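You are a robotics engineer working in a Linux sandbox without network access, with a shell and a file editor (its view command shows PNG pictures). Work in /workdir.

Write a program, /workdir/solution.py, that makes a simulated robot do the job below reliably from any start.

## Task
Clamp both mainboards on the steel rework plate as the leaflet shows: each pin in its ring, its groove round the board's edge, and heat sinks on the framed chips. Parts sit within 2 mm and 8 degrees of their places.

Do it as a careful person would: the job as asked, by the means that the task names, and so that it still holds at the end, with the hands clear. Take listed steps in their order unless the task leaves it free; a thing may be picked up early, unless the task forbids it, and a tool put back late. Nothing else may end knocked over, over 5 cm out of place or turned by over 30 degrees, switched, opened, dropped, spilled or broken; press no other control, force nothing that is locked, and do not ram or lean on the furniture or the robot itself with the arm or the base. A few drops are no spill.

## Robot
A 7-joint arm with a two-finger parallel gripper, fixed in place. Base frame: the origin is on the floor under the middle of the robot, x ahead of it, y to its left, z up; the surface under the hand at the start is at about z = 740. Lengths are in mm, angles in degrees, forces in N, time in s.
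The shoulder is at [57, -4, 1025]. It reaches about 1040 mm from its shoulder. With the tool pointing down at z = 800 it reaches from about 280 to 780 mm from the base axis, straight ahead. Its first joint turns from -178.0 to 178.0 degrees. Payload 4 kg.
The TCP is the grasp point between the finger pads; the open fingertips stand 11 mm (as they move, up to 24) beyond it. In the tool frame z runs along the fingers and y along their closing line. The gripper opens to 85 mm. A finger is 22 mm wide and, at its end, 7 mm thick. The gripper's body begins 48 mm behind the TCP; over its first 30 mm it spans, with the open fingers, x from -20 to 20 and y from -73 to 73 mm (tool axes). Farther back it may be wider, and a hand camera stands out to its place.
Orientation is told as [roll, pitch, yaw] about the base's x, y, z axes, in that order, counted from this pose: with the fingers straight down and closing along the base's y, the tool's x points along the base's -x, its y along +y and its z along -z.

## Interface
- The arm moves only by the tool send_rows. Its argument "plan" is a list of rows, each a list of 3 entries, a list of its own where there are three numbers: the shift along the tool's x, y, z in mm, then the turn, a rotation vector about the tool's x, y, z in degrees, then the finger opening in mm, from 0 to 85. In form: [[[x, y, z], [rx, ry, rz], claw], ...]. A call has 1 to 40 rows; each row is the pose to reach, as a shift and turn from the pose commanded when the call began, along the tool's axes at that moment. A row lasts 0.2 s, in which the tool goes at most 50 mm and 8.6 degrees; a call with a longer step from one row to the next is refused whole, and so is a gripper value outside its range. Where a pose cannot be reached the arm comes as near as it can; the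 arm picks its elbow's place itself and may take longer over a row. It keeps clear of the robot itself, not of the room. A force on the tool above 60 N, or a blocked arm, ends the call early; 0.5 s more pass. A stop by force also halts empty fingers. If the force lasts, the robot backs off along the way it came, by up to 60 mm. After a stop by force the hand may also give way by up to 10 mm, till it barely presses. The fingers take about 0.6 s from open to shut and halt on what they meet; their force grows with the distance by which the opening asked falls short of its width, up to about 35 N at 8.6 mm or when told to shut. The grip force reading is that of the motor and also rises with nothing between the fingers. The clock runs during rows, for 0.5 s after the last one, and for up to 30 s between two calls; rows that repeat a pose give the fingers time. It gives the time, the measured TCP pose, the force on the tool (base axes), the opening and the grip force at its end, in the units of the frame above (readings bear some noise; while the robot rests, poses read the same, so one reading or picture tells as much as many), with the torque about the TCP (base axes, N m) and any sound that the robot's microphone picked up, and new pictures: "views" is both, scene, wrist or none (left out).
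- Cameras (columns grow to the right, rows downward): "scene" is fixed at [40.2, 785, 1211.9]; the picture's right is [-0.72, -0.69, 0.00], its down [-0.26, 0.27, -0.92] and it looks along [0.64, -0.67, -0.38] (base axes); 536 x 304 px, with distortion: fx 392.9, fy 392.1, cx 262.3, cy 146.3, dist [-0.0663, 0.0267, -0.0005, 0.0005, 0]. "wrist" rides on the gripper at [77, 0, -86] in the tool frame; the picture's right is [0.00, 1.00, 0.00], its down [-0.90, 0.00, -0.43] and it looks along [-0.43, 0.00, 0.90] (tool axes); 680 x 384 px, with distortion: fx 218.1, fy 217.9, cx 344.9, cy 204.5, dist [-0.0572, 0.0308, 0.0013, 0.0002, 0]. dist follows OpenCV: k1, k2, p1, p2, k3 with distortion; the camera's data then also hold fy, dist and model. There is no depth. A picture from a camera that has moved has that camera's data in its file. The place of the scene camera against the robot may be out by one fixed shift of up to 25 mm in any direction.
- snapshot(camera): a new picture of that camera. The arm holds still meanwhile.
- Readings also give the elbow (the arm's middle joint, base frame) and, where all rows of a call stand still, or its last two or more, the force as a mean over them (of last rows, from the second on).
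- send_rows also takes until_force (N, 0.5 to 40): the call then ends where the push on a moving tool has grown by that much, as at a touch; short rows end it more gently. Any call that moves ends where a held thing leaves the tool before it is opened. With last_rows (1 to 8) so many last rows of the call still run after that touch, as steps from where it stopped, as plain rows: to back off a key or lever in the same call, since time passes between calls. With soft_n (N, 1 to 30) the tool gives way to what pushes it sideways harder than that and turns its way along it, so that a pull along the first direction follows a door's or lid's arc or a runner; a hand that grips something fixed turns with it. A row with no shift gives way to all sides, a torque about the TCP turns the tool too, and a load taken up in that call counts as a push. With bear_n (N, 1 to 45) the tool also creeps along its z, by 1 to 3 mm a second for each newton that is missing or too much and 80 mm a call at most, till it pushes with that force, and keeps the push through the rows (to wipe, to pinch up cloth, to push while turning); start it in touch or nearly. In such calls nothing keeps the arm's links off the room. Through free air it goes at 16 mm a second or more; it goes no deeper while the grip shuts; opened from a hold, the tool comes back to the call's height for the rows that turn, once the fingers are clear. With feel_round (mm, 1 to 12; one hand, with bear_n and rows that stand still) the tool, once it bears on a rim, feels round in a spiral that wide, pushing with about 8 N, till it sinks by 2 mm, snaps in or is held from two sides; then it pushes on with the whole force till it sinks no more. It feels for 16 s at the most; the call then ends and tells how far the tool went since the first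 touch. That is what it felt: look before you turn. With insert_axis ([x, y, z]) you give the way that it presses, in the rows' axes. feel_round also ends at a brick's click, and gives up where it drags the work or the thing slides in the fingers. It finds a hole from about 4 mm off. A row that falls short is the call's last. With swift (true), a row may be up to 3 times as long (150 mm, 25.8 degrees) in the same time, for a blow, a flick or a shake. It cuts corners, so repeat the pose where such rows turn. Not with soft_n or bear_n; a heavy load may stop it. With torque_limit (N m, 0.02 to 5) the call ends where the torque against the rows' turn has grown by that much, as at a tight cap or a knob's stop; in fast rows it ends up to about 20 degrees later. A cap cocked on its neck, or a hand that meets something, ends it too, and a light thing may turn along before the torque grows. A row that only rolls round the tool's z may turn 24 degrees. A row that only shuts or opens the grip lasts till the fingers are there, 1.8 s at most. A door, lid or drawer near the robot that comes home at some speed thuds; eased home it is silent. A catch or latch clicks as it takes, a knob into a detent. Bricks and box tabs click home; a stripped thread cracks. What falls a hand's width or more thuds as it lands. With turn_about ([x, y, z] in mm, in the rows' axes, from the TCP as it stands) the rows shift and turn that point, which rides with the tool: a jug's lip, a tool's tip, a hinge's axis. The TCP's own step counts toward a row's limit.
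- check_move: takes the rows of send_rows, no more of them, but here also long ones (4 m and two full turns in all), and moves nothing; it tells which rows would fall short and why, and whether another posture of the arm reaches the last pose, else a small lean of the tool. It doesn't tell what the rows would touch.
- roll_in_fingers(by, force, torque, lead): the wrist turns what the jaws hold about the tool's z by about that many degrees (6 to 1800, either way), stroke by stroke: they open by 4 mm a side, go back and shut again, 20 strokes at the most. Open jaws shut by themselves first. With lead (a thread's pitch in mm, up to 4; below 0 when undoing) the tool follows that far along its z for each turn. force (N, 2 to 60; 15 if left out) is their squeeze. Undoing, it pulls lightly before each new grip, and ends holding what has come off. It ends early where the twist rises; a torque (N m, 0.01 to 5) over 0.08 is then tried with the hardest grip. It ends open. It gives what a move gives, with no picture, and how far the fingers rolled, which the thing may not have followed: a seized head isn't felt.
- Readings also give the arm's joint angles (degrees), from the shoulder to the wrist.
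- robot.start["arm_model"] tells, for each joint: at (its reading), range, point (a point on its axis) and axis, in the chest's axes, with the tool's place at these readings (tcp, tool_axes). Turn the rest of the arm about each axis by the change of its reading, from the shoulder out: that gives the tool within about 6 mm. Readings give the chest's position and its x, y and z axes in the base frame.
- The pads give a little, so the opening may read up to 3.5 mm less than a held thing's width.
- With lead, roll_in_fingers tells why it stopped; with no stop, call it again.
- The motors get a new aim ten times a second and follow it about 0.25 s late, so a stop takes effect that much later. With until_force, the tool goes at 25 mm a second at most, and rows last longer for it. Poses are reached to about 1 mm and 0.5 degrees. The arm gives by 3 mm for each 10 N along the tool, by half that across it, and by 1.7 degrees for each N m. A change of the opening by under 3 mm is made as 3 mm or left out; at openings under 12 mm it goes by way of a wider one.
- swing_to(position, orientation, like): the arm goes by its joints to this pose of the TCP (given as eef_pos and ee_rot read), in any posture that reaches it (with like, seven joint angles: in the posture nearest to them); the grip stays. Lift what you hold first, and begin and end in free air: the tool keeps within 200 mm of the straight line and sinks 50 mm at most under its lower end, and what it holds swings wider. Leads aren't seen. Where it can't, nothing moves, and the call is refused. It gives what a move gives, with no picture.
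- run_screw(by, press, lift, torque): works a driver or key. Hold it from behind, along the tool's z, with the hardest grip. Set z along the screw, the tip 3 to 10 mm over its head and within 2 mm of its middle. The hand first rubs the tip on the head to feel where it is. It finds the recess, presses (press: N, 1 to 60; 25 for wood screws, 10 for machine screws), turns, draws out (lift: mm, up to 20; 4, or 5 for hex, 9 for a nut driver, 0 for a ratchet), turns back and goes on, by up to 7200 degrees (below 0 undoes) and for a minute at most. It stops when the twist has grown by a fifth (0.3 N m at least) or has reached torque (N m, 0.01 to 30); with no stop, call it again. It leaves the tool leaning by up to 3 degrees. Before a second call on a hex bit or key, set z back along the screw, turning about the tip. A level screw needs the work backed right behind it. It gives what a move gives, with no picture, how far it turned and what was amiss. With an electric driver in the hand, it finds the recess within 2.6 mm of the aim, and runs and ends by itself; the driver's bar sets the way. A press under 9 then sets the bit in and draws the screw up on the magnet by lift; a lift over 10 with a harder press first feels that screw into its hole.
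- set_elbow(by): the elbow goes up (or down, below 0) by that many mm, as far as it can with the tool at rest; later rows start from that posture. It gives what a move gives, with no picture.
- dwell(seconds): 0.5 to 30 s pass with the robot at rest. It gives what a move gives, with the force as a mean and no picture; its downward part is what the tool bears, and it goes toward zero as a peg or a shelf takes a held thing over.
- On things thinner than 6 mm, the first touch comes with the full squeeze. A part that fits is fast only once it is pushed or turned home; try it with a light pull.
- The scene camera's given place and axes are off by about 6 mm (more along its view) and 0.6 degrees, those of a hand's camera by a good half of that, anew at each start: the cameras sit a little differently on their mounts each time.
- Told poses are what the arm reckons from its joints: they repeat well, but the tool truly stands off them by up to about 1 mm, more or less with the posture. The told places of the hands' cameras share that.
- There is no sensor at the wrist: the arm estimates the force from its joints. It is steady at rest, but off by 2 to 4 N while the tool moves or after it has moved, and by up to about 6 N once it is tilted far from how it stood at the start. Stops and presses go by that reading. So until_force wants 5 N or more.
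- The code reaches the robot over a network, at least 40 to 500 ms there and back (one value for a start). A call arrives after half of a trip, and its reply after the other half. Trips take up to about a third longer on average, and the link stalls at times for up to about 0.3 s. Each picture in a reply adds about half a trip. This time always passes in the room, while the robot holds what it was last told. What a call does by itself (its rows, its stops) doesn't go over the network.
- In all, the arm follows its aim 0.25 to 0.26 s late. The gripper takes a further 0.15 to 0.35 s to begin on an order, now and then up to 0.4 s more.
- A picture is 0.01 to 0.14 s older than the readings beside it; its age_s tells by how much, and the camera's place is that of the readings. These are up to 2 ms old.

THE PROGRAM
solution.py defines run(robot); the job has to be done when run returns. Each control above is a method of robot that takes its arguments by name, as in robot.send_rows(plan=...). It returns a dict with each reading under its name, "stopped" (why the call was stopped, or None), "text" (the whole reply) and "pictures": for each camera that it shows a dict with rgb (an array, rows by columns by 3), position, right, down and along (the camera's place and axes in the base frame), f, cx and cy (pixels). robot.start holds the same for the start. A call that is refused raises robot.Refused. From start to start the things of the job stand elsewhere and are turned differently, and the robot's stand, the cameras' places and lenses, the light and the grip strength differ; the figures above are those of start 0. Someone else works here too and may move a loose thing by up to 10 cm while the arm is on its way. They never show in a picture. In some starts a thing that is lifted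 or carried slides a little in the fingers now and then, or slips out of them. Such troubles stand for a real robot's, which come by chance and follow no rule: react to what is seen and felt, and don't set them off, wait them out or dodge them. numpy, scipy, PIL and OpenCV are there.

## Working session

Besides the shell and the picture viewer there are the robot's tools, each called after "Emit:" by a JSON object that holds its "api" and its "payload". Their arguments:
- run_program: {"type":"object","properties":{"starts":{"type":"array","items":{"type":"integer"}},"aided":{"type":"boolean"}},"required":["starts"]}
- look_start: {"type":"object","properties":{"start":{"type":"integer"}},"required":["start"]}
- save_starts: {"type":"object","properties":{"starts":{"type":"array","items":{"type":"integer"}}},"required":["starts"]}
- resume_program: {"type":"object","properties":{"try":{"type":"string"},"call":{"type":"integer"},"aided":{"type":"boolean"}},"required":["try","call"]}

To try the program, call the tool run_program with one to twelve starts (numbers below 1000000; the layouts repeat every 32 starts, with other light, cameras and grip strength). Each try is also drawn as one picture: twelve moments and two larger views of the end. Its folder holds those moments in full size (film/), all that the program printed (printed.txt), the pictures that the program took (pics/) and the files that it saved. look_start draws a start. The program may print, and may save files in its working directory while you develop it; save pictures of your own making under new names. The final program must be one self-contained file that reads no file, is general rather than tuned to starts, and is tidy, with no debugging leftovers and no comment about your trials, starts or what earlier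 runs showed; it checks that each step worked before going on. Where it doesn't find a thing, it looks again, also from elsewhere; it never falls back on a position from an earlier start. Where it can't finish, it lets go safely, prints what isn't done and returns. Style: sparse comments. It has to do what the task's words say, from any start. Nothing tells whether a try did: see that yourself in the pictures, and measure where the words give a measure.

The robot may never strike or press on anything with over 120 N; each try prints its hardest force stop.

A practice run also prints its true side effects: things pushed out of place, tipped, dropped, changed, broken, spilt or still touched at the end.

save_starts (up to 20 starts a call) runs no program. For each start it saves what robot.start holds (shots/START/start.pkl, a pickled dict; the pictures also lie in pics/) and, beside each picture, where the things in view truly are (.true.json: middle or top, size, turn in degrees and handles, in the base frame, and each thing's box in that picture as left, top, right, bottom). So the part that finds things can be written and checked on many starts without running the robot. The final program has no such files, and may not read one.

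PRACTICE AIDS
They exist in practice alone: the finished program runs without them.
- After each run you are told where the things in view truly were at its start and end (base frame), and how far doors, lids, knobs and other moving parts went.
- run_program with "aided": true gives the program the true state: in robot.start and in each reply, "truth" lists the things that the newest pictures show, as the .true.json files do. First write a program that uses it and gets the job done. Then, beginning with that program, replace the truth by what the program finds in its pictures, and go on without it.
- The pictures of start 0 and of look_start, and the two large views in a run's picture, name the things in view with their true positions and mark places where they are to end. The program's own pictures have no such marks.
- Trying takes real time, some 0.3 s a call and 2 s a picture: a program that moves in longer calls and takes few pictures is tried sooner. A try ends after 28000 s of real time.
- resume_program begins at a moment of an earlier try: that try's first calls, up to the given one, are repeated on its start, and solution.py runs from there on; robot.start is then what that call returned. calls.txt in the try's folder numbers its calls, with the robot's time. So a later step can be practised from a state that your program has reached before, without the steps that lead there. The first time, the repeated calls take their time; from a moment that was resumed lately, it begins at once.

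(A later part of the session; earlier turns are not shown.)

```bash
cd /workdir && ls . src dev runs && cat src/a_geom.py src/c_arm.py dev/e5.py
```

```text
.:
dev
ls.py
mont.py
pics
runs
shots
solution.py
src
st.py
start0

dev:
ba.py
base.py
camlib.py
e1.py
e2.py
e3.py
e4.py
e5.py
fine.py
fix16.npy
view.py

runs:
002_start1
004_start0
005_start16
006_start16
007_start16

src:
a_geom.py
c_arm.py
"""Clamps both mainboards on the rework plate: boards, then their pins, then the heat sinks."""
import itertools
from dataclasses import dataclass, field

import cv2
import numpy as np
from scipy.optimize import least_squares
from scipy.spatial.transform import Rotation

UP = np.array([0.0, 0.0, 1.0])
TOOL_DOWN = np.diag([-1.0, 1.0, -1.0])
CAMERA = np.array([77.0, 0.0, -86.0])


class Failed(Exception):
    """A step did not work."""


def vec(*values):
    return np.array(values, float)


def unit(v):
    return v / np.linalg.norm(v)


def spin(rotvec):
    return cv2.Rodrigues(np.radians(np.asarray(rotvec, float)))[0]


def rotvec(R):
    return Rotation.from_matrix(R).as_rotvec(degrees=True)


def rz(angle):
    return spin([0, 0, angle])


def heading(v):
    return np.degrees(np.arctan2(v[1], v[0]))


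def wrap(angle, period=360):
    return (angle + period / 2) % period - period / 2


def angle_between(a, b):
    return np.degrees(np.arccos(np.clip(np.dot(a, b), -1, 1)))


def align(a, b):
    """The least rotation that takes unit vector a to b."""
    axis = np.cross(a, b)
    return spin(axis / (np.linalg.norm(axis) + 1e-12) * angle_between(a, b))


def tool(yaw, tilt=0.0, toward=0.0):
    """Fingers down at that yaw, then leant so that they point toward that heading."""
    return spin(tilt * rz(toward) @ [0, -1, 0]) @ rz(yaw) @ TOOL_DOWN


def tip_length(opening):
    """How far the fingertips stand beyond the TCP."""
    return 10.9 + 0.957 * (np.sqrt(57.15 ** 2 - (opening / 2 - 4.9) ** 2) - 43.04)


def lattice(*axes):
    return np.array(list(itertools.product(*axes)), float)


@dataclass
class Pose:
    p: np.ndarray
    R: np.ndarray

    def __call__(self, points):
        return np.asarray(points, float) @ self.R.T + self.p

    def __matmul__(self, other):
        return Pose(self(other.p), self.R @ other.R)

    def local(self, points):
        return (np.asarray(points, float) - self.p) @ self.R

    def inverse(self):
        return Pose(-self.p @ self.R, self.R.T)

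    def shifted(self, shift):
        return Pose(self.p + shift, self.R)

    def nudged(self, x):
        """Shifted by x[:3] and turned by x[3:], along its own axes."""
        return Pose(self(x[:3]), self.R @ spin(x[3:6]))

    @property
    def yaw(self):
        return heading(self.R[:, 0])

    @property
    def tilt(self):
        return angle_between(self.R[:, 2], UP)


def hand_points(opening):
    """Points on the outside of the hand, in the tool frame."""
    tip, half = tip_length(opening), opening / 2
    finger = np.vstack([
        lattice(np.linspace(-9, 9, 5), [half, half + 3.5, half + 7], [tip]),
        lattice([-11, 11], [half, half + 7], tip - vec(2, 8, 14, 20, 28, 37)),
        lattice([-7, 0, 7], [half + 12], tip - vec(5, 10, 20, 30)),
        lattice([-14, 0, 14], [half + 8, half + 24], [tip - 38]),
        lattice([-20, 0, 20], [10, 30, 50 + half / 2], [-35, -48, -78])])
    round_ = np.radians(np.arange(0, 360, 30))
    wrist = np.vstack([np.c_[46 * np.cos(round_), 46 * np.sin(round_), np.full(12, z)] for z in (-80, -130, -200, -310)])
    camera = np.vstack([lattice([x], np.linspace(-26, 26, 5), [z]) for x, z in ((58, -92), (79, -82), (100, -73), (110, -100))])
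    return np.vstack([finger, finger * [1, -1, 1], wrist, camera])


class Arm:
    """Moves the tool along checked paths and keeps the commanded pose."""

    def __init__(self, robot):
        self.robot = robot
        model = robot.start["arm_model"]
        joints = np.array(model["point"]) + robot.start["chest position"]
        tcp = np.array(model["tcp"]) + robot.start["chest position"]
        self.shoulder = vec(*joints[0, :2], joints[1, 2])
        self.upper, self.fore, self.hand = np.linalg.norm(np.diff([joints[1], joints[3], joints[5], tcp], axis=0), axis=1)
        self.read(robot.start)
        self.aim, self.claw = self.pose, 85.0

    def read(self, reply):
        self.reply = reply
        self.pose = Pose(vec(*reply["eef_pos"]), Rotation.from_euler("xyz", reply["ee_rot"], degrees=True).as_matrix() @ TOOL_DOWN)
        self.opening = reply["opening"]

    def joints(self, pose):
        """Joint angles with the elbow straight up, or None where they lack a margin to their limits."""
        w = pose.p - self.hand * pose.R[:, 2] - self.shoulder
        d = np.linalg.norm(w)
        bend = np.degrees(np.arccos(np.clip((d * d - self.upper ** 2 - self.fore ** 2) / (2 * self.upper * self.fore), -1, 1)))
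        if not 19 < bend < 138:
            return None
        lift = np.degrees(np.arccos(w[2] / d) - np.arcsin(self.fore * np.sin(np.radians(bend)) / d))
        M = (rz(heading(w)) @ spin([0, lift + bend, 0])).T @ pose.R
        q = vec(heading(w), lift, 0, bend, -heading(M[:, 2]), angle_between(M[:, 2], UP), wrap(heading(M[2]), 360))
        return q if abs(q[4]) < 130 and 14 < q[5] < 110 and abs(q[6]) < 158 else None

    @staticmethod
    def line(a, b, long_way=False, step=45.0):
        """Poses from a (left out) to b, with lean and yaw changing evenly."""
        leans = [align(-UP, x.R[:, 2]) for x in (a, b)]
        yaws = [heading((lean.T @ x.R @ TOOL_DOWN)[:, 0]) for lean, x in zip(leans, (a, b))]
        la, lb = map(rotvec, leans)
        turn = wrap(yaws[1] - yaws[0])
        if long_way:
            turn -= np.copysign(360, turn)
        n = int(np.ceil(max(np.linalg.norm(b.p - a.p) / step, (abs(turn) + np.linalg.norm(lb - la)) / 7.8, 1e-6)))
        return [Pose(a.p + t * (b.p - a.p), spin(la + t * (lb - la)) @ rz(yaws[0] + t * turn) @ TOOL_DOWN)
                for t in np.arange(1, n + 1) / n]

    def route(self, a, b, free):
        """A path from a to b that the joints can follow and on which free(pose) holds."""
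        def via(x, rise, pull):
            out = x.p[:2] - self.shoulder[:2]
            inner = vec(*(self.shoulder[:2] + out * (1 - pull + pull * 500 / np.linalg.norm(out))), x.p[2] + rise)
            return Pose(inner, x.R)

        def upright(x):
            return Pose(x.p, align(x.R[:, 2], -UP) @ x.R)

        detours = [([a], [b])]
        for rise, pull in ((15, 0.3), (30, 0.6), (40, 1.0)):
            detours.append(([a, via(a, rise, pull)], [via(b, rise, pull), b]))
        va, vb = via(a, 50, 1.0), via(b, 50, 1.0)
        detours.append(([a, va, upright(va)], [upright(vb), vb, b]))
        for (head, tail), long_way in itertools.product(detours, (False, True)):
            stops = head + tail
            path = [x for i in range(len(stops) - 1) for x in self.line(stops[i], stops[i + 1], long_way and i == len(head) - 1)]
            q = [self.joints(x) for x in path]
            if any(x is None for x in q[1:]):
                continue
            q = [x for x in [self.joints(a)] + q if x is not None]
            if np.abs(np.diff(q, axis=0)).max(initial=0) < 40 and all(free(x) for x in path[:-1]):
                return path
        return None

    def follow(self, path, claw=None, look=False, **options):
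        """Runs along the poses; returns False if a force ended the move early."""
        self.claw = self.claw if claw is None else float(np.clip(claw, 0, 85))
        while path:
            start, rows = self.aim, []
            for x in path[:40]:
                rel = start.inverse() @ x
                if np.linalg.norm(rotvec(rel.R)) > 165:
                    break
                rows.append([rel.p.tolist(), rotvec(rel.R).tolist(), self.claw])
            last, part, path = path[len(rows) - 1], path[:len(rows)], path[len(rows):]
            self.read(self.robot.send_rows(plan=rows, views="wrist" if look and not path else "none", **options))
            if self.reply["stopped"] or np.linalg.norm(self.pose.p - last.p) > 6:
                nearest = min([start] + part, key=lambda x: np.linalg.norm(x.p - self.pose.p))
                steady = np.linalg.norm(rotvec(nearest.R.T @ self.pose.R)) < 1
                self.aim = Pose(self.pose.p, nearest.R if steady else self.pose.R)
                return False
            self.aim = last
        return True

    def straight(self, goal, step=45.0, rest=0, **options):
        return self.follow(self.line(self.aim, goal, step=step) + [goal] * rest, **options)

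    def set_claw(self, claw, **options):
        self.follow([self.aim] * 2, claw, **options)

    def swing(self, goal):
        euler = Rotation.from_matrix(goal.R @ TOOL_DOWN).as_euler("xyz", degrees=True)
        self.read(self.robot.swing_to(position=goal.p.tolist(), orientation=euler.tolist(), like=self.joints(goal).tolist()))
        self.aim = goal if np.linalg.norm(self.pose.p - goal.p) < 4 else self.pose

import pickle
def run(robot):
    arm=Arm(robot); log=[('start',robot.start)]
    T=robot.start['truth']; f=lambda n:[t for t in T if n in t['name']]
    cu=f('customer')[0]; Rm=rz(cu['yaw']+90); mat=Pose(vec(*cu['centre'][:2],740)-Rm@[75,170,0],Rm)
    n=Rm@vec(-.866,0,.5); foot=mat([178,0,0]); H=hand_points(85)
    def gap(x):
        P=x(H); return min(((P-foot)@n).min(),P[:,2].min()-772)
    free=lambda x:gap(x)>5
    def go(x,tag,info=None):
        path=arm.route(arm.aim,x,free)
        if path is None: print('no route',tag); return
        ok=arm.follow(path+[x,x],look=True); r=arm.reply; r['info']=info; log.append((tag,r))
        print(tag,r['clock'],ok,len(path),np.round(np.array(r['joint angles'])-arm.joints(x)),r['joint angles'][6])
    def view(t,R,d,off): return Pose(t-d*(R@spin([0,-off,0])@UP)-R@CAMERA,R)
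    try:
        c=np.round(mat.p[1],-1)
        arm.swing(Pose(vec(440,c,980),tool(180)))
        for x,y in ((440,180),(650,180),(650,-180),(440,-180)):
            p=mat([x-590,y,220]); az=heading(p-arm.shoulder)
            for tl in (0,5,10,15,20):
                g=Pose(p,tool(180,tl,0))
                if arm.joints(g) is not None and free(g): break
            go(g,'survey')
        pl=vec(*f('plate')[0]['centre']); az=heading(pl-arm.shoulder)
        for yaw,d in ((50,190),(130,160),(230,190),(310,160)): go(view(pl,tool(az+yaw),d,14),'plate')
        odd=[t for t in T if t['tilt']]
        rest=[t for t in T if not t['tilt'] and 'sink' in t['name']][:2]+f('yellow')+[f('red')[0],f('blue')[0]]
        for t in f('mainboard')+odd+rest:
            c=vec(*t['centre']); az=heading(c-arm.shoulder); seen=[]
            cands=[]
            for yaw,tl,off in itertools.product(range(30,331,30),(0,10,20,30),(0,14,27)):
                g=view(c,tool(az+yaw,tl,az),150 if off<20 else 170,off)
                if arm.joints(g) is not None and gap(g)>8: cands.append((g,unit(g(CAMERA)-c),tl+abs(yaw-180)/20))
            for k in range(3 if t['tilt'] else 2):
                if not cands: break
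                def cost(x):
                    if not seen: return x[2]+abs(angle_between(x[1],UP)-5)
                    return x[2]*.3-min(50,min(angle_between(x[1],s) for s in seen))+max(0,angle_between(x[1],UP)-40)*2
                g,d,_=min(cands,key=cost); seen.append(d); go(g,t['name'],t)
    finally:
        pickle.dump(log,open('log.pkl','wb')); print(' '*3000)
```

```bash
cd /workdir && cat dev/camlib.py dev/ba.py dev/view.py; ls shots/4 shots/4/*; cat shots/4/pics/*wrist*.true.json | head -80
```

```text
exec(open('/workdir/dev/base.py').read())
class View:
    def __init__(s,w,fix=None):
        s.rgb=w['rgb']; s.w=w
        s.C0=Rot.from_matrix(np.c_[w['right'],w['down'],w['along']]).as_matrix(); s.o0=np.array(w['position'],float)
        s.K=np.array([[w['f'],0,w['cx']],[0,w['fy'],w['cy']],[0,0,1]]); s.dist=np.array(w['dist'],float)
        s.set(np.zeros(6) if fix is None else fix)
    def set(s,fix):
        s.o=s.o0+s.C0@fix[:3]; s.C=s.C0@Rot.from_rotvec(fix[3:6],degrees=True).as_matrix()
    def proj(s,P):
        c=(np.asarray(P,float)-s.o)@s.C; x=c[...,0]/c[...,2]; y=c[...,1]/c[...,2]
        k1,k2,p1,p2,k3=s.dist; r=x*x+y*y; g=1+r*(k1+r*(k2+r*k3))
        return np.stack([s.K[0,0]*(x*g+2*p1*x*y+p2*(r+2*x*x))+s.K[0,2],s.K[1,1]*(y*g+p1*(r+2*y*y)+2*p2*x*y)+s.K[1,2]],-1)
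    def ray(s,uv):
        u=cv2.undistortPointsIter(np.asarray(uv,float).reshape(-1,1,2),s.K,s.dist,None,None,(3,30,1e-6)).reshape(-1,2)
        return np.c_[u,np.ones(len(u))]@s.C.T
    def onz(s,uv,z):
        d=s.ray(uv); return s.o+d*((z-s.o[2])/d[:,2])[:,None]
    def rect(s,c,yaw,w,h,res):
        X,Y=np.meshgrid(np.arange(-w/2,w/2+1e-6,res),-np.arange(-h/2,h/2+1e-6,res))
        P=np.stack([X,Y,X*0],-1)@Rz(yaw).T+c
        m=s.proj(P).astype(np.float32)
        return cv2.remap(s.rgb,m[...,0],m[...,1],cv2.INTER_CUBIC)
def views(run,tag=None):
    L=pickle.load(open(f'/workdir/runs/{run}/log.pkl','rb'))
    return [(t,View(d['pictures']['wrist']),d) for t,d in L if 'wrist' in d.get('pictures',{}) and (tag is None or t in tag)]
def mont(ims,cols,out):
    ims=list(ims); h=max(i.shape[0] for i in ims); w=max(i.shape[1] for i in ims)
    ims=[cv2.copyMakeBorder(np.ascontiguousarray(i),0,h-i.shape[0],0,w-i.shape[1],0) for i in ims]
    while len(ims)%cols: ims.append(ims[0]*0)
    cv2.imwrite(out,np.vstack([np.hstack(ims[i:i+cols]) for i in range(0,len(ims),cols)])[...,::-1])
exec(open('dev/camlib.py').read())
from scipy.optimize import least_squares
RINGS=[('r',-62,38.2),('y',-28.8,15.2),('b',-28.8,-16),('b',-83,1.2),('r',-52.2,-39.4),('r',61.6,38.6),('b',83,5.7),('b',27.9,-.4),('r',50.9,-39.4)]
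def score(im,c):
    f=im.astype(np.float32); r,g,b=f[...,0],f[...,1],f[...,2]
    return {'r':r-(g+b)/2,'b':b-r,'y':(r+g)/2-b}[c]
def ring(v,P,c,rad=9.0,rng=5,res=.25):
    im=v.rect(P,0,2*(12+rng),2*(12+rng),res); s=score(im,c)
    g=np.arange(-12,12.01,res); rr=np.hypot(*np.meshgrid(g,g)); t=np.exp(-.5*((rr-rad)/.8)**2).astype(np.float32)
    m=cv2.matchTemplate(s,t,cv2.TM_CCOEFF_NORMED); i,j=np.unravel_index(m.argmax(),m.shape)
    if min(i,j)==0 or max(i,j)==len(m)-1: return None,0
    f=lambda a,b,c:(a-c)/(2*(a-2*b+c))
    return P+np.array([(j+f(*m[i,j-1:j+2]))*res-rng,rng-(i+f(*m[i-1:i+2,j]))*res,0]),m.max()
if __name__=='__main__':
    V=views('005_start16',['plate','pad'])
    Q=np.array([[x,y,0] for c,x,y in RINGS])@Rz(-90).T+[575,65,752]
    fix=np.zeros(6)
    for it in range(3):
        obs=[]
        for i,(t,v,d) in enumerate(V):
            v.set(fix)
            for j,(c,_,_) in enumerate(RINGS):
                p,q=ring(v,Q[j],c)
                if q>.6: obs.append((i,j,v.proj(p),q))
        def res(x):
            for t,v,d in V: v.set(x[:6])
            P=np.c_[x[7:].reshape(-1,2),np.full(9,x[6])]
            return np.concatenate([V[i][1].proj(P[j])-uv for i,j,uv,q in obs])
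        r=least_squares(res,np.r_[fix,Q[0,2],Q[:,:2].ravel()]); x=r.x; fix=x[:6]; Q=np.c_[x[7:].reshape(-1,2),np.full(9,x[6])]
        print(len(obs),'rms',np.sqrt((r.fun**2).mean()),'fix',fix,'z',x[6],np.mean([o[3] for o in obs]))
    print((Q-[575,65,752])@Rz(-90))
    e=r.fun.reshape(-1,2)
    for i in range(len(V)):
        k=[n for n,o in enumerate(obs) if o[0]==i]; print(i,len(k),e[k].mean(0),e[k].std(0))
    print('sd',np.sqrt(np.diag(np.linalg.inv(r.jac.T@r.jac)))[:7]*.3)
    for rad in (8.8,9,9.2,9.4,9.6): print(rad,np.mean([ring(V[i][1],Q[j],RINGS[j][0],rad)[1] for i,j,_,_ in obs[-30:]]))
    np.save('dev/fix16.npy',fix)
import sys,cv2,numpy as np
# usage: view.py out scale cols  file:x0,y0,x1,y1[:r] ...
out,sc,cols=sys.argv[1],float(sys.argv[2]),int(sys.argv[3]); ims=[]
for a in sys.argv[4:]:
    p=a.split(':'); im=cv2.imread(p[0])
    if len(p)>1 and p[1]: x0,y0,x1,y1=map(int,p[1].split(',')); im=im[y0:y1,x0:x1]
    if len(p)>2: im=im[::-1,::-1]
    ims.append(cv2.resize(im,None,fx=sc,fy=sc,interpolation=cv2.INTER_CUBIC if sc>1 else cv2.INTER_AREA))
h=max(i.shape[0] for i in ims); w=max(i.shape[1] for i in ims)
ims=[cv2.copyMakeBorder(i,0,h-i.shape[0],0,w-i.shape[1],0) for i in ims]
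while len(ims)%cols: ims.append(ims[0]*0)
cv2.imwrite(out,np.vstack([np.hstack(ims[i:i+cols]) for i in range(0,len(ims),cols)]))
shots/4/start.pkl

shots/4:
pics
start.pkl

shots/4/pics:
000_scene.json
000_scene.png
000_scene.true.json
000_wrist.json
000_wrist.png
000_wrist.true.json
{"time_s": 0.0, "things": [{"name": "customer mainboard", "centre": [654.0, 225.0, 756.0], "size": [46.0, 70.0, 3.0], "yaw": -89.0, "tilt": 0, "foot_top_z": [754.0, 757.0], "box": [564, 226, 605, 255]}, {"name": "donor mainboard", "centre": [653.0, 320.0, 756.0], "size": [46.0, 70.0, 3.0], "yaw": -89.0, "tilt": 0, "foot_top_z": [754.0, 757.0], "box": [612, 225, 665, 257]}, {"name": "steel rework plate", "centre": [566.0, 54.0, 753.0], "size": [224.0, 136.0, 13.0], "yaw": -89.0, "tilt": 0, "foot_top_z": [746.0, 759.0], "box": [446, 164, 591, 233]}, {"name": "red clamp pin", "centre": [748.0, -24.0, 747.0], "size": [15.0, 15.0, 16.0], "yaw": -86.0, "tilt": 90, "foot_top_z": [738.0, 757.0]}, {"name": "red clamp pin", "centre": [696.0, -145.0, 754.0], "size": [15.0, 15.0, 16.0], "yaw": -100.0, "tilt": 0, "foot_top_z": [746.0, 762.0], "box": [396, 253, 404, 264]}, {"name": "blue clamp pin", "centre": [475.0, 67.0, 754.0], "size": [15.0, 15.0, 16.0], "yaw": 71.0, "tilt": 0, "foot_top_z": [746.0, 762.0], "box": [531, 147, 549, 158]}, {"name": "blue clamp pin", "centre": [550.0, -197.0, 754.0], "size": [15.0, 15.0, 16.0], "yaw": 145.0, "tilt": 0, "foot_top_z": [746.0, 762.0], "box": [375, 188, 385, 199]}, {"name": "yellow clamp pin", "centre": [679.0, -270.0, 754.0], "size": [15.0, 15.0, 16.0], "yaw": -40.0, "tilt": 0, "foot_top_z": [746.0, 762.0], "box": [335, 247, 344, 257]}, {"name": "red clamp pin", "centre": [455.0, 5.0, 754.0], "size": [15.0, 15.0, 16.0], "yaw": -31.0, "tilt": 0, "foot_top_z":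 [746.0, 762.0], "box": [499, 134, 515, 145]}, {"name": "red clamp pin", "centre": [675.0, 1.0, 754.0], "size": [15.0, 15.0, 16.0], "yaw": 125.0, "tilt": 0, "foot_top_z": [746.0, 762.0], "box": [465, 244, 477, 255]}, {"name": "blue clamp pin", "centre": [711.0, 150.0, 754.0], "size": [15.0, 15.0, 16.0], "yaw": -169.0, "tilt": 0, "foot_top_z": [746.0, 762.0], "box": [529, 257, 541, 268]}, {"name": "blue clamp pin", "centre": [442.0, -174.0, 754.0], "size": [15.0, 15.0, 16.0], "yaw": 136.0, "tilt": 0, "foot_top_z": [746.0, 762.0], "box": [393, 125, 405, 136]}, {"name": "large heat sink", "centre": [685.0, 114.0, 751.0], "size": [16.0, 16.0, 11.0], "yaw": -58.0, "tilt": 0, "foot_top_z": [746.0, 757.0], "box": [516, 247, 528, 257]}, {"name": "small heat sink", "centre": [415.0, 324.0, 745.0], "size": [11.0, 11.0, 11.0], "yaw": -9.0, "tilt": 90, "foot_top_z": [740.0, 751.0], "box": [750, 91, 795, 106]}, {"name": "large heat sink", "centre": [558.0, 373.0, 751.0], "size": [16.0, 16.0, 11.0], "yaw": -171.0, "tilt": 0, "foot_top_z": [746.0, 757.0], "box": [698, 190, 733, 202]}, {"name": "small heat sink", "centre": [454.0, 300.0, 751.0], "size": [11.0, 11.0, 11.0], "yaw": 48.0, "tilt": 0, "foot_top_z": [746.0, 757.0], "box": [705, 126, 735, 140]}]}
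```

Emit:
{"api": "run_program", "payload": {"starts": [4,10,20,27,28,29], "aided": true}}

```text
start 4: the program ran to its end; ended at 141 s after 33 calls; force stops 0; side effects: none; picture: runs/008_start4/film.png
truly, at the start (base frame, mm): customer mainboard middle [654.0, 225.0, 756.0], turned -89.0 degrees; donor mainboard middle [653.0, 320.0, 756.0], turned -89.0 degrees; steel rework plate middle [566.0, 54.0, 753.0], turned -89.0 degrees; red clamp pin middle [748.0, -24.0, 747.0], turned -86.0 degrees; red clamp pin middle [696.0, -145.0, 754.0], turned -100.0 degrees; blue clamp pin middle [475.0, 67.0, 754.0], turned 71.0 degrees; blue clamp pin middle [550.0, -197.0, 754.0], turned 145.0 degrees; yellow clamp pin middle [679.0, -270.0, 754.0], turned -40.0 degrees; red clamp pin middle [455.0, 5.0, 754.0], turned -31.0 degrees; red clamp pin middle [675.0, 1.0, 754.0], turned 125.0 degrees; blue clamp pin middle [711.0, 150.0, 754.0], turned -169.0 degrees; blue clamp pin middle [442.0, -174.0, 754.0], turned 136.0 degrees; large heat sink middle [685.0, 114.0, 751.0], turned -58.0 degrees; small heat sink middle [415.0, 324.0, 745.0], turned -9.0 degrees; large heat sink middle [558.0, 373.0, 751.0], turned -171.0 degrees; small heat sink middle [454.0, 300.0, 751.0], turned 48.0 degrees
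truly, at the end (base frame, mm): customer mainboard middle [654.0, 225.0, 756.0], turned -89.0 degrees; donor mainboard middle [653.0, 320.0, 756.0], turned -89.0 degrees; steel rework plate middle [566.0, 54.0, 753.0], turned -89.0 degrees; red clamp pin middle [748.0, -24.0, 747.0], turned -86.0 degrees; red clamp pin middle [696.0, -145.0, 754.0], turned -100.0 degrees; blue clamp pin middle [475.0, 67.0, 754.0], turned 71.0 degrees; blue clamp pin middle [550.0, -197.0, 754.0], turned 145.0 degrees; yellow clamp pin middle [679.0, -270.0, 754.0], turned -40.0 degrees; red clamp pin middle [455.0, 5.0, 754.0], turned -31.0 degrees; red clamp pin middle [675.0, 1.0, 754.0], turned 125.0 degrees; blue clamp pin middle [711.0, 150.0, 754.0], turned -169.0 degrees; large heat sink middle [685.0, 114.0, 751.0], turned -58.0 degrees; small heat sink middle [415.0, 324.0, 745.0], turned -9.0 degrees; large heat sink middle [558.0, 373.0, 751.0], turned -171.0 degrees; small heat sink middle [454.0, 300.0, 751.0], turned 48.0 degrees; teal work board middle [581.0, 54.0, 747.0], turned -89.0 degrees

start 10: the program ran to its end; ended at 143 s after 32 calls; force stops 0; side effects: none; picture: runs/008_start10/film.png
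truly, at the start (base frame, mm): customer mainboard middle [669.0, 214.0, 756.0], turned -90.0 degrees; donor mainboard middle [669.0, 309.0, 756.0], turned -90.0 degrees; steel rework plate middle [557.0, -23.0, 753.0], turned -4.0 degrees; red clamp pin middle [696.0, -162.0, 754.0], turned 62.0 degrees; red clamp pin middle [708.0, -100.0, 754.0], turned -73.0 degrees; blue clamp pin middle [522.0, -205.0, 754.0], turned 18.0 degrees; blue clamp pin middle [555.0, -283.0, 754.0], turned -171.0 degrees; yellow clamp pin middle [726.0, -230.0, 754.0], turned 177.0 degrees; red clamp pin middle [491.0, -188.0, 754.0], turned -173.0 degrees; red clamp pin middle [595.0, -126.0, 754.0], turned 26.0 degrees; blue clamp pin middle [712.0, 97.0, 754.0], turned -93.0 degrees; blue clamp pin middle [430.0, -168.0, 747.0], turned 89.0 degrees; large heat sink middle [726.0, 66.0, 751.0], turned 5.0 degrees; small heat sink middle [397.0, 201.0, 745.0], turned -106.0 degrees; large heat sink middle [758.0, 284.0, 748.0], turned -166.0 degrees; small heat sink middle [522.0, 359.0, 751.0], turned 69.0 degrees
truly, at the end (base frame, mm): customer mainboard middle [669.0, 214.0, 756.0], turned -90.0 degrees; donor mainboard middle [669.0, 309.0, 756.0], turned -90.0 degrees; steel rework plate middle [557.0, -23.0, 753.0], turned -4.0 degrees; red clamp pin middle [696.0, -162.0, 754.0], turned 62.0 degrees; red clamp pin middle [708.0, -100.0, 754.0], turned -73.0 degrees; blue clamp pin middle [522.0, -205.0, 754.0], turned 18.0 degrees; blue clamp pin middle [555.0, -283.0, 754.0], turned -171.0 degrees; yellow clamp pin middle [726.0, -230.0, 754.0], turned 177.0 degrees; red clamp pin middle [491.0, -188.0, 754.0], turned -173.0 degrees; red clamp pin middle [595.0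, -126.0, 754.0], turned 26.0 degrees; blue clamp pin middle [712.0, 97.0, 754.0], turned -93.0 degrees; blue clamp pin middle [430.0, -168.0, 747.0], turned 89.0 degrees; large heat sink middle [726.0, 66.0, 751.0], turned 5.0 degrees; small heat sink middle [397.0, 201.0, 745.0], turned -106.0 degrees; large heat sink middle [758.0, 284.0, 748.0], turned -166.0 degrees; small heat sink middle [522.0, 359.0, 751.0], turned 69.0 degrees

start 20: the program ran to its end; ended at 143 s after 31 calls; force stops 0; side effects: none; picture: runs/008_start20/film.png
truly, at the start (base frame, mm): customer mainboard middle [665.0, 235.0, 756.0], turned -90.0 degrees; donor mainboard middle [665.0, 330.0, 756.0], turned -90.0 degrees; steel rework plate middle [575.0, 65.0, 753.0], turned -90.0 degrees; red clamp pin middle [670.0, -9.0, 754.0], turned 179.0 degrees; red clamp pin middle [732.0, 39.0, 754.0], turned -57.0 degrees; blue clamp pin middle [463.0, 105.0, 754.0], turned -82.0 degrees; blue clamp pin middle [578.0, -287.0, 748.0], turned -163.0 degrees; yellow clamp pin middle [620.0, -179.0, 754.0], turned -156.0 degrees; red clamp pin middle [388.0, 92.0, 748.0], turned -164.0 degrees; red clamp pin middle [726.0, -74.0, 754.0], turned 143.0 degrees; blue clamp pin middle [754.0, -16.0, 747.0], turned -10.0 degrees; blue clamp pin middle [461.0, -212.0, 754.0], turned -107.0 degrees; large heat sink middle [726.0, 263.0, 751.0], turned -107.0 degrees; small heat sink middle [534.0, 417.0, 745.0], turned 122.0 degrees; large heat sink middle [730.0, 303.0, 751.0], turned -129.0 degrees; small heat sink middle [484.0, -5.0, 751.0], turned 56.0 degrees
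truly, at the end (base frame, mm): customer mainboard middle [665.0, 235.0, 756.0], turned -90.0 degrees; donor mainboard middle [665.0, 330.0, 756.0], turned -90.0 degrees; steel rework plate middle [575.0, 65.0, 753.0], turned -90.0 degrees; red clamp pin middle [670.0, -9.0, 754.0], turned 179.0 degrees; red clamp pin middle [732.0, 39.0, 754.0], turned -57.0 degrees; blue clamp pin middle [463.0, 105.0, 754.0], turned -82.0 degrees; blue clamp pin middle [578.0, -287.0, 748.0], turned -163.0 degrees; yellow clamp pin middle [620.0, -179.0, 754.0], turned -156.0 degrees; red clamp pin middle [388.0, 92.0, 748.0], turned -164.0 degrees; red clamp pin middle [726.0, -74.0, 754.0], turned 143.0 degrees; blue clamp pin middle [754.0, -16.0, 747.0], turned -10.0 degrees; blue clamp pin middle [461.0, -212.0, 754.0], turned -107.0 degrees; large heat sink middle [726.0, 263.0, 751.0], turned -107.0 degrees; small heat sink middle [534.0, 417.0, 745.0], turned 122.0 degrees; large heat sink middle [730.0, 303.0, 751.0], turned -129.0 degrees; small heat sink middle [484.0, -5.0, 751.0], turned 56.0 degrees

start 27: the program ran to its end; ended at 114 s after 27 calls; force stops 0; side effects: none; picture: runs/008_start27/film.png
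truly, at the start (base frame, mm): customer mainboard middle [665.0, 285.0, 756.0], turned -90.0 degrees; donor mainboard middle [665.0, 380.0, 756.0], turned -90.0 degrees; steel rework plate middle [575.0, 115.0, 753.0], turned -90.0 degrees; red clamp pin middle [715.0, 47.0, 754.0], turned 3.0 degrees; red clamp pin middle [687.0, 95.0, 754.0], turned -136.0 degrees; blue clamp pin middle [429.0, 86.0, 748.0], turned 28.0 degrees; blue clamp pin middle [717.0, -162.0, 754.0], turned 99.0 degrees; yellow clamp pin middle [658.0, -140.0, 754.0], turned -81.0 degrees; red clamp pin middle [482.0, 39.0, 754.0], turned -171.0 degrees; red clamp pin middle [643.0, -20.0, 754.0], turned 111.0 degrees; blue clamp pin middle [698.0, 169.0, 754.0], turned -179.0 degrees; blue clamp pin middle [532.0, -220.0, 754.0], turned 29.0 degrees; large heat sink middle [579.0, 303.0, 751.0], turned -52.0 degrees; small heat sink middle [479.0, 102.0, 751.0], turned 10.0 degrees; large heat sink middle [716.0, 461.0, 749.0], turned -84.0 degrees; small heat sink middle [407.0, 161.0, 745.0], turned 31.0 degrees
truly, at the end (base frame, mm): customer mainboard middle [665.0, 285.0, 756.0], turned -90.0 degrees; donor mainboard middle [665.0, 380.0, 756.0], turned -90.0 degrees; steel rework plate middle [575.0, 115.0, 753.0], turned -90.0 degrees; red clamp pin middle [715.0, 47.0, 754.0], turned 3.0 degrees; red clamp pin middle [687.0, 95.0, 754.0], turned -136.0 degrees; blue clamp pin middle [429.0, 86.0, 748.0], turned 28.0 degrees; blue clamp pin middle [717.0, -162.0, 754.0], turned 99.0 degrees; yellow clamp pin middle [658.0, -140.0, 754.0], turned -81.0 degrees; red clamp pin middle [482.0, 39.0, 754.0], turned -171.0 degrees; red clamp pin middle [643.0, -20.0, 754.0],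 turned 111.0 degrees; blue clamp pin middle [698.0, 169.0, 754.0], turned -179.0 degrees; blue clamp pin middle [532.0, -220.0, 754.0], turned 29.0 degrees; large heat sink middle [579.0, 303.0, 751.0], turned -52.0 degrees; small heat sink middle [479.0, 102.0, 751.0], turned 10.0 degrees; large heat sink middle [716.0, 461.0, 749.0], turned -84.0 degrees; small heat sink middle [407.0, 161.0, 745.0], turned 31.0 degrees

start 28: the program ran to its end; ended at 120 s after 28 calls; force stops 0; side effects: none; picture: runs/008_start28/film.png
truly, at the start (base frame, mm): customer mainboard middle [667.0, 273.0, 756.0], turned -90.0 degrees; donor mainboard middle [666.0, 368.0, 756.0], turned -90.0 degrees; steel rework plate middle [579.0, 102.0, 753.0], turned -90.0 degrees; red clamp pin middle [630.0, -82.0, 754.0], turned -126.0 degrees; red clamp pin middle [677.0, 105.0, 754.0], turned 178.0 degrees; blue clamp pin middle [468.0, -208.0, 754.0], turned 132.0 degrees; blue clamp pin middle [692.0, -205.0, 754.0], turned -69.0 degrees; yellow clamp pin middle [630.0, -141.0, 754.0], turned 17.0 degrees; red clamp pin middle [519.0, -89.0, 754.0], turned -44.0 degrees; red clamp pin middle [674.0, 34.0, 754.0], turned -26.0 degrees; blue clamp pin middle [702.0, -25.0, 754.0], turned 160.0 degrees; blue clamp pin middle [488.0, -135.0, 754.0], turned -107.0 degrees; large heat sink middle [696.0, 198.0, 751.0], turned -33.0 degrees; small heat sink middle [354.0, 132.0, 745.0], turned 169.0 degrees; large heat sink middle [636.0, 447.0, 750.0], turned -118.0 degrees; small heat sink middle [526.0, 397.0, 751.0], turned 22.0 degrees
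truly, at the end (base frame, mm): customer mainboard middle [667.0, 273.0, 756.0], turned -90.0 degrees; donor mainboard middle [666.0, 368.0, 756.0], turned -90.0 degrees; steel rework plate middle [579.0, 102.0, 753.0], turned -90.0 degrees; red clamp pin middle [630.0, -82.0, 754.0], turned -126.0 degrees; red clamp pin middle [677.0, 105.0, 754.0], turned 178.0 degrees; blue clamp pin middle [468.0, -208.0, 754.0], turned 132.0 degrees; blue clamp pin middle [692.0, -205.0, 754.0], turned -69.0 degrees; yellow clamp pin middle [630.0, -141.0, 754.0], turned 17.0 degrees; red clamp pin middle [519.0, -89.0, 754.0], turned -44.0 degrees; red clamp pin middle [674.0, 34.0, 754.0], turned -26.0 degrees; blue clamp pin middle [702.0, -25.0, 754.0], turned 160.0 degrees; blue clamp pin middle [488.0, -135.0, 754.0], turned -107.0 degrees; large heat sink middle [696.0, 198.0, 751.0], turned -33.0 degrees; small heat sink middle [354.0, 132.0, 745.0], turned 169.0 degrees; large heat sink middle [636.0, 447.0, 750.0], turned -118.0 degrees; small heat sink middle [526.0, 397.0, 751.0], turned 22.0 degrees

start 29: the program ran to its end; ended at 138 s after 32 calls; force stops 0; side effects: none; picture: runs/008_start29/film.png
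truly, at the start (base frame, mm): customer mainboard middle [665.0, 335.0, 756.0], turned -90.0 degrees; donor mainboard middle [665.0, 430.0, 756.0], turned -90.0 degrees; steel rework plate middle [575.0, 165.0, 753.0], turned -90.0 degrees; red clamp pin middle [572.0, 30.0, 754.0], turned 98.0 degrees; red clamp pin middle [736.0, 156.0, 754.0], turned -55.0 degrees; blue clamp pin middle [459.0, 12.0, 754.0], turned -23.0 degrees; blue clamp pin middle [640.0, -121.0, 754.0], turned -52.0 degrees; yellow clamp pin middle [604.0, -185.0, 748.0], turned -4.0 degrees; red clamp pin middle [496.0, 22.0, 754.0], turned -141.0 degrees; red clamp pin middle [698.0, 151.0, 754.0], turned 14.0 degrees; blue clamp pin middle [733.0, 35.0, 754.0], turned 121.0 degrees; blue clamp pin middle [426.0, -107.0, 747.0], turned 90.0 degrees; large heat sink middle [699.0, 109.0, 751.0], turned 24.0 degrees; small heat sink middle [428.0, 464.0, 745.0], turned -35.0 degrees; large heat sink middle [749.0, 415.0, 749.0], turned -136.0 degrees; small heat sink middle [461.0, 86.0, 751.0], turned -2.0 degrees
truly, at the end (base frame, mm): customer mainboard middle [665.0, 335.0, 756.0], turned -90.0 degrees; donor mainboard middle [665.0, 430.0, 756.0], turned -90.0 degrees; steel rework plate middle [575.0, 165.0, 753.0], turned -90.0 degrees; red clamp pin middle [572.0, 30.0, 754.0], turned 98.0 degrees; red clamp pin middle [736.0, 156.0, 754.0], turned -55.0 degrees; blue clamp pin middle [459.0, 12.0, 754.0], turned -23.0 degrees; blue clamp pin middle [640.0, -121.0, 754.0], turned -52.0 degrees; yellow clamp pin middle [604.0, -185.0, 748.0], turned -4.0 degrees; red clamp pin middle [496.0, 22.0, 754.0], turned -141.0 degrees; red clamp pin middle [698.0, 151.0, 754.0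], turned 14.0 degrees; blue clamp pin middle [733.0, 35.0, 754.0], turned 121.0 degrees; blue clamp pin middle [426.0, -107.0, 747.0], turned 90.0 degrees; large heat sink middle [699.0, 109.0, 751.0], turned 24.0 degrees; small heat sink middle [428.0, 464.0, 745.0], turned -35.0 degrees; large heat sink middle [749.0, 415.0, 749.0], turned -136.0 degrees; small heat sink middle [461.0, 86.0, 751.0], turned -2.0 degrees
```

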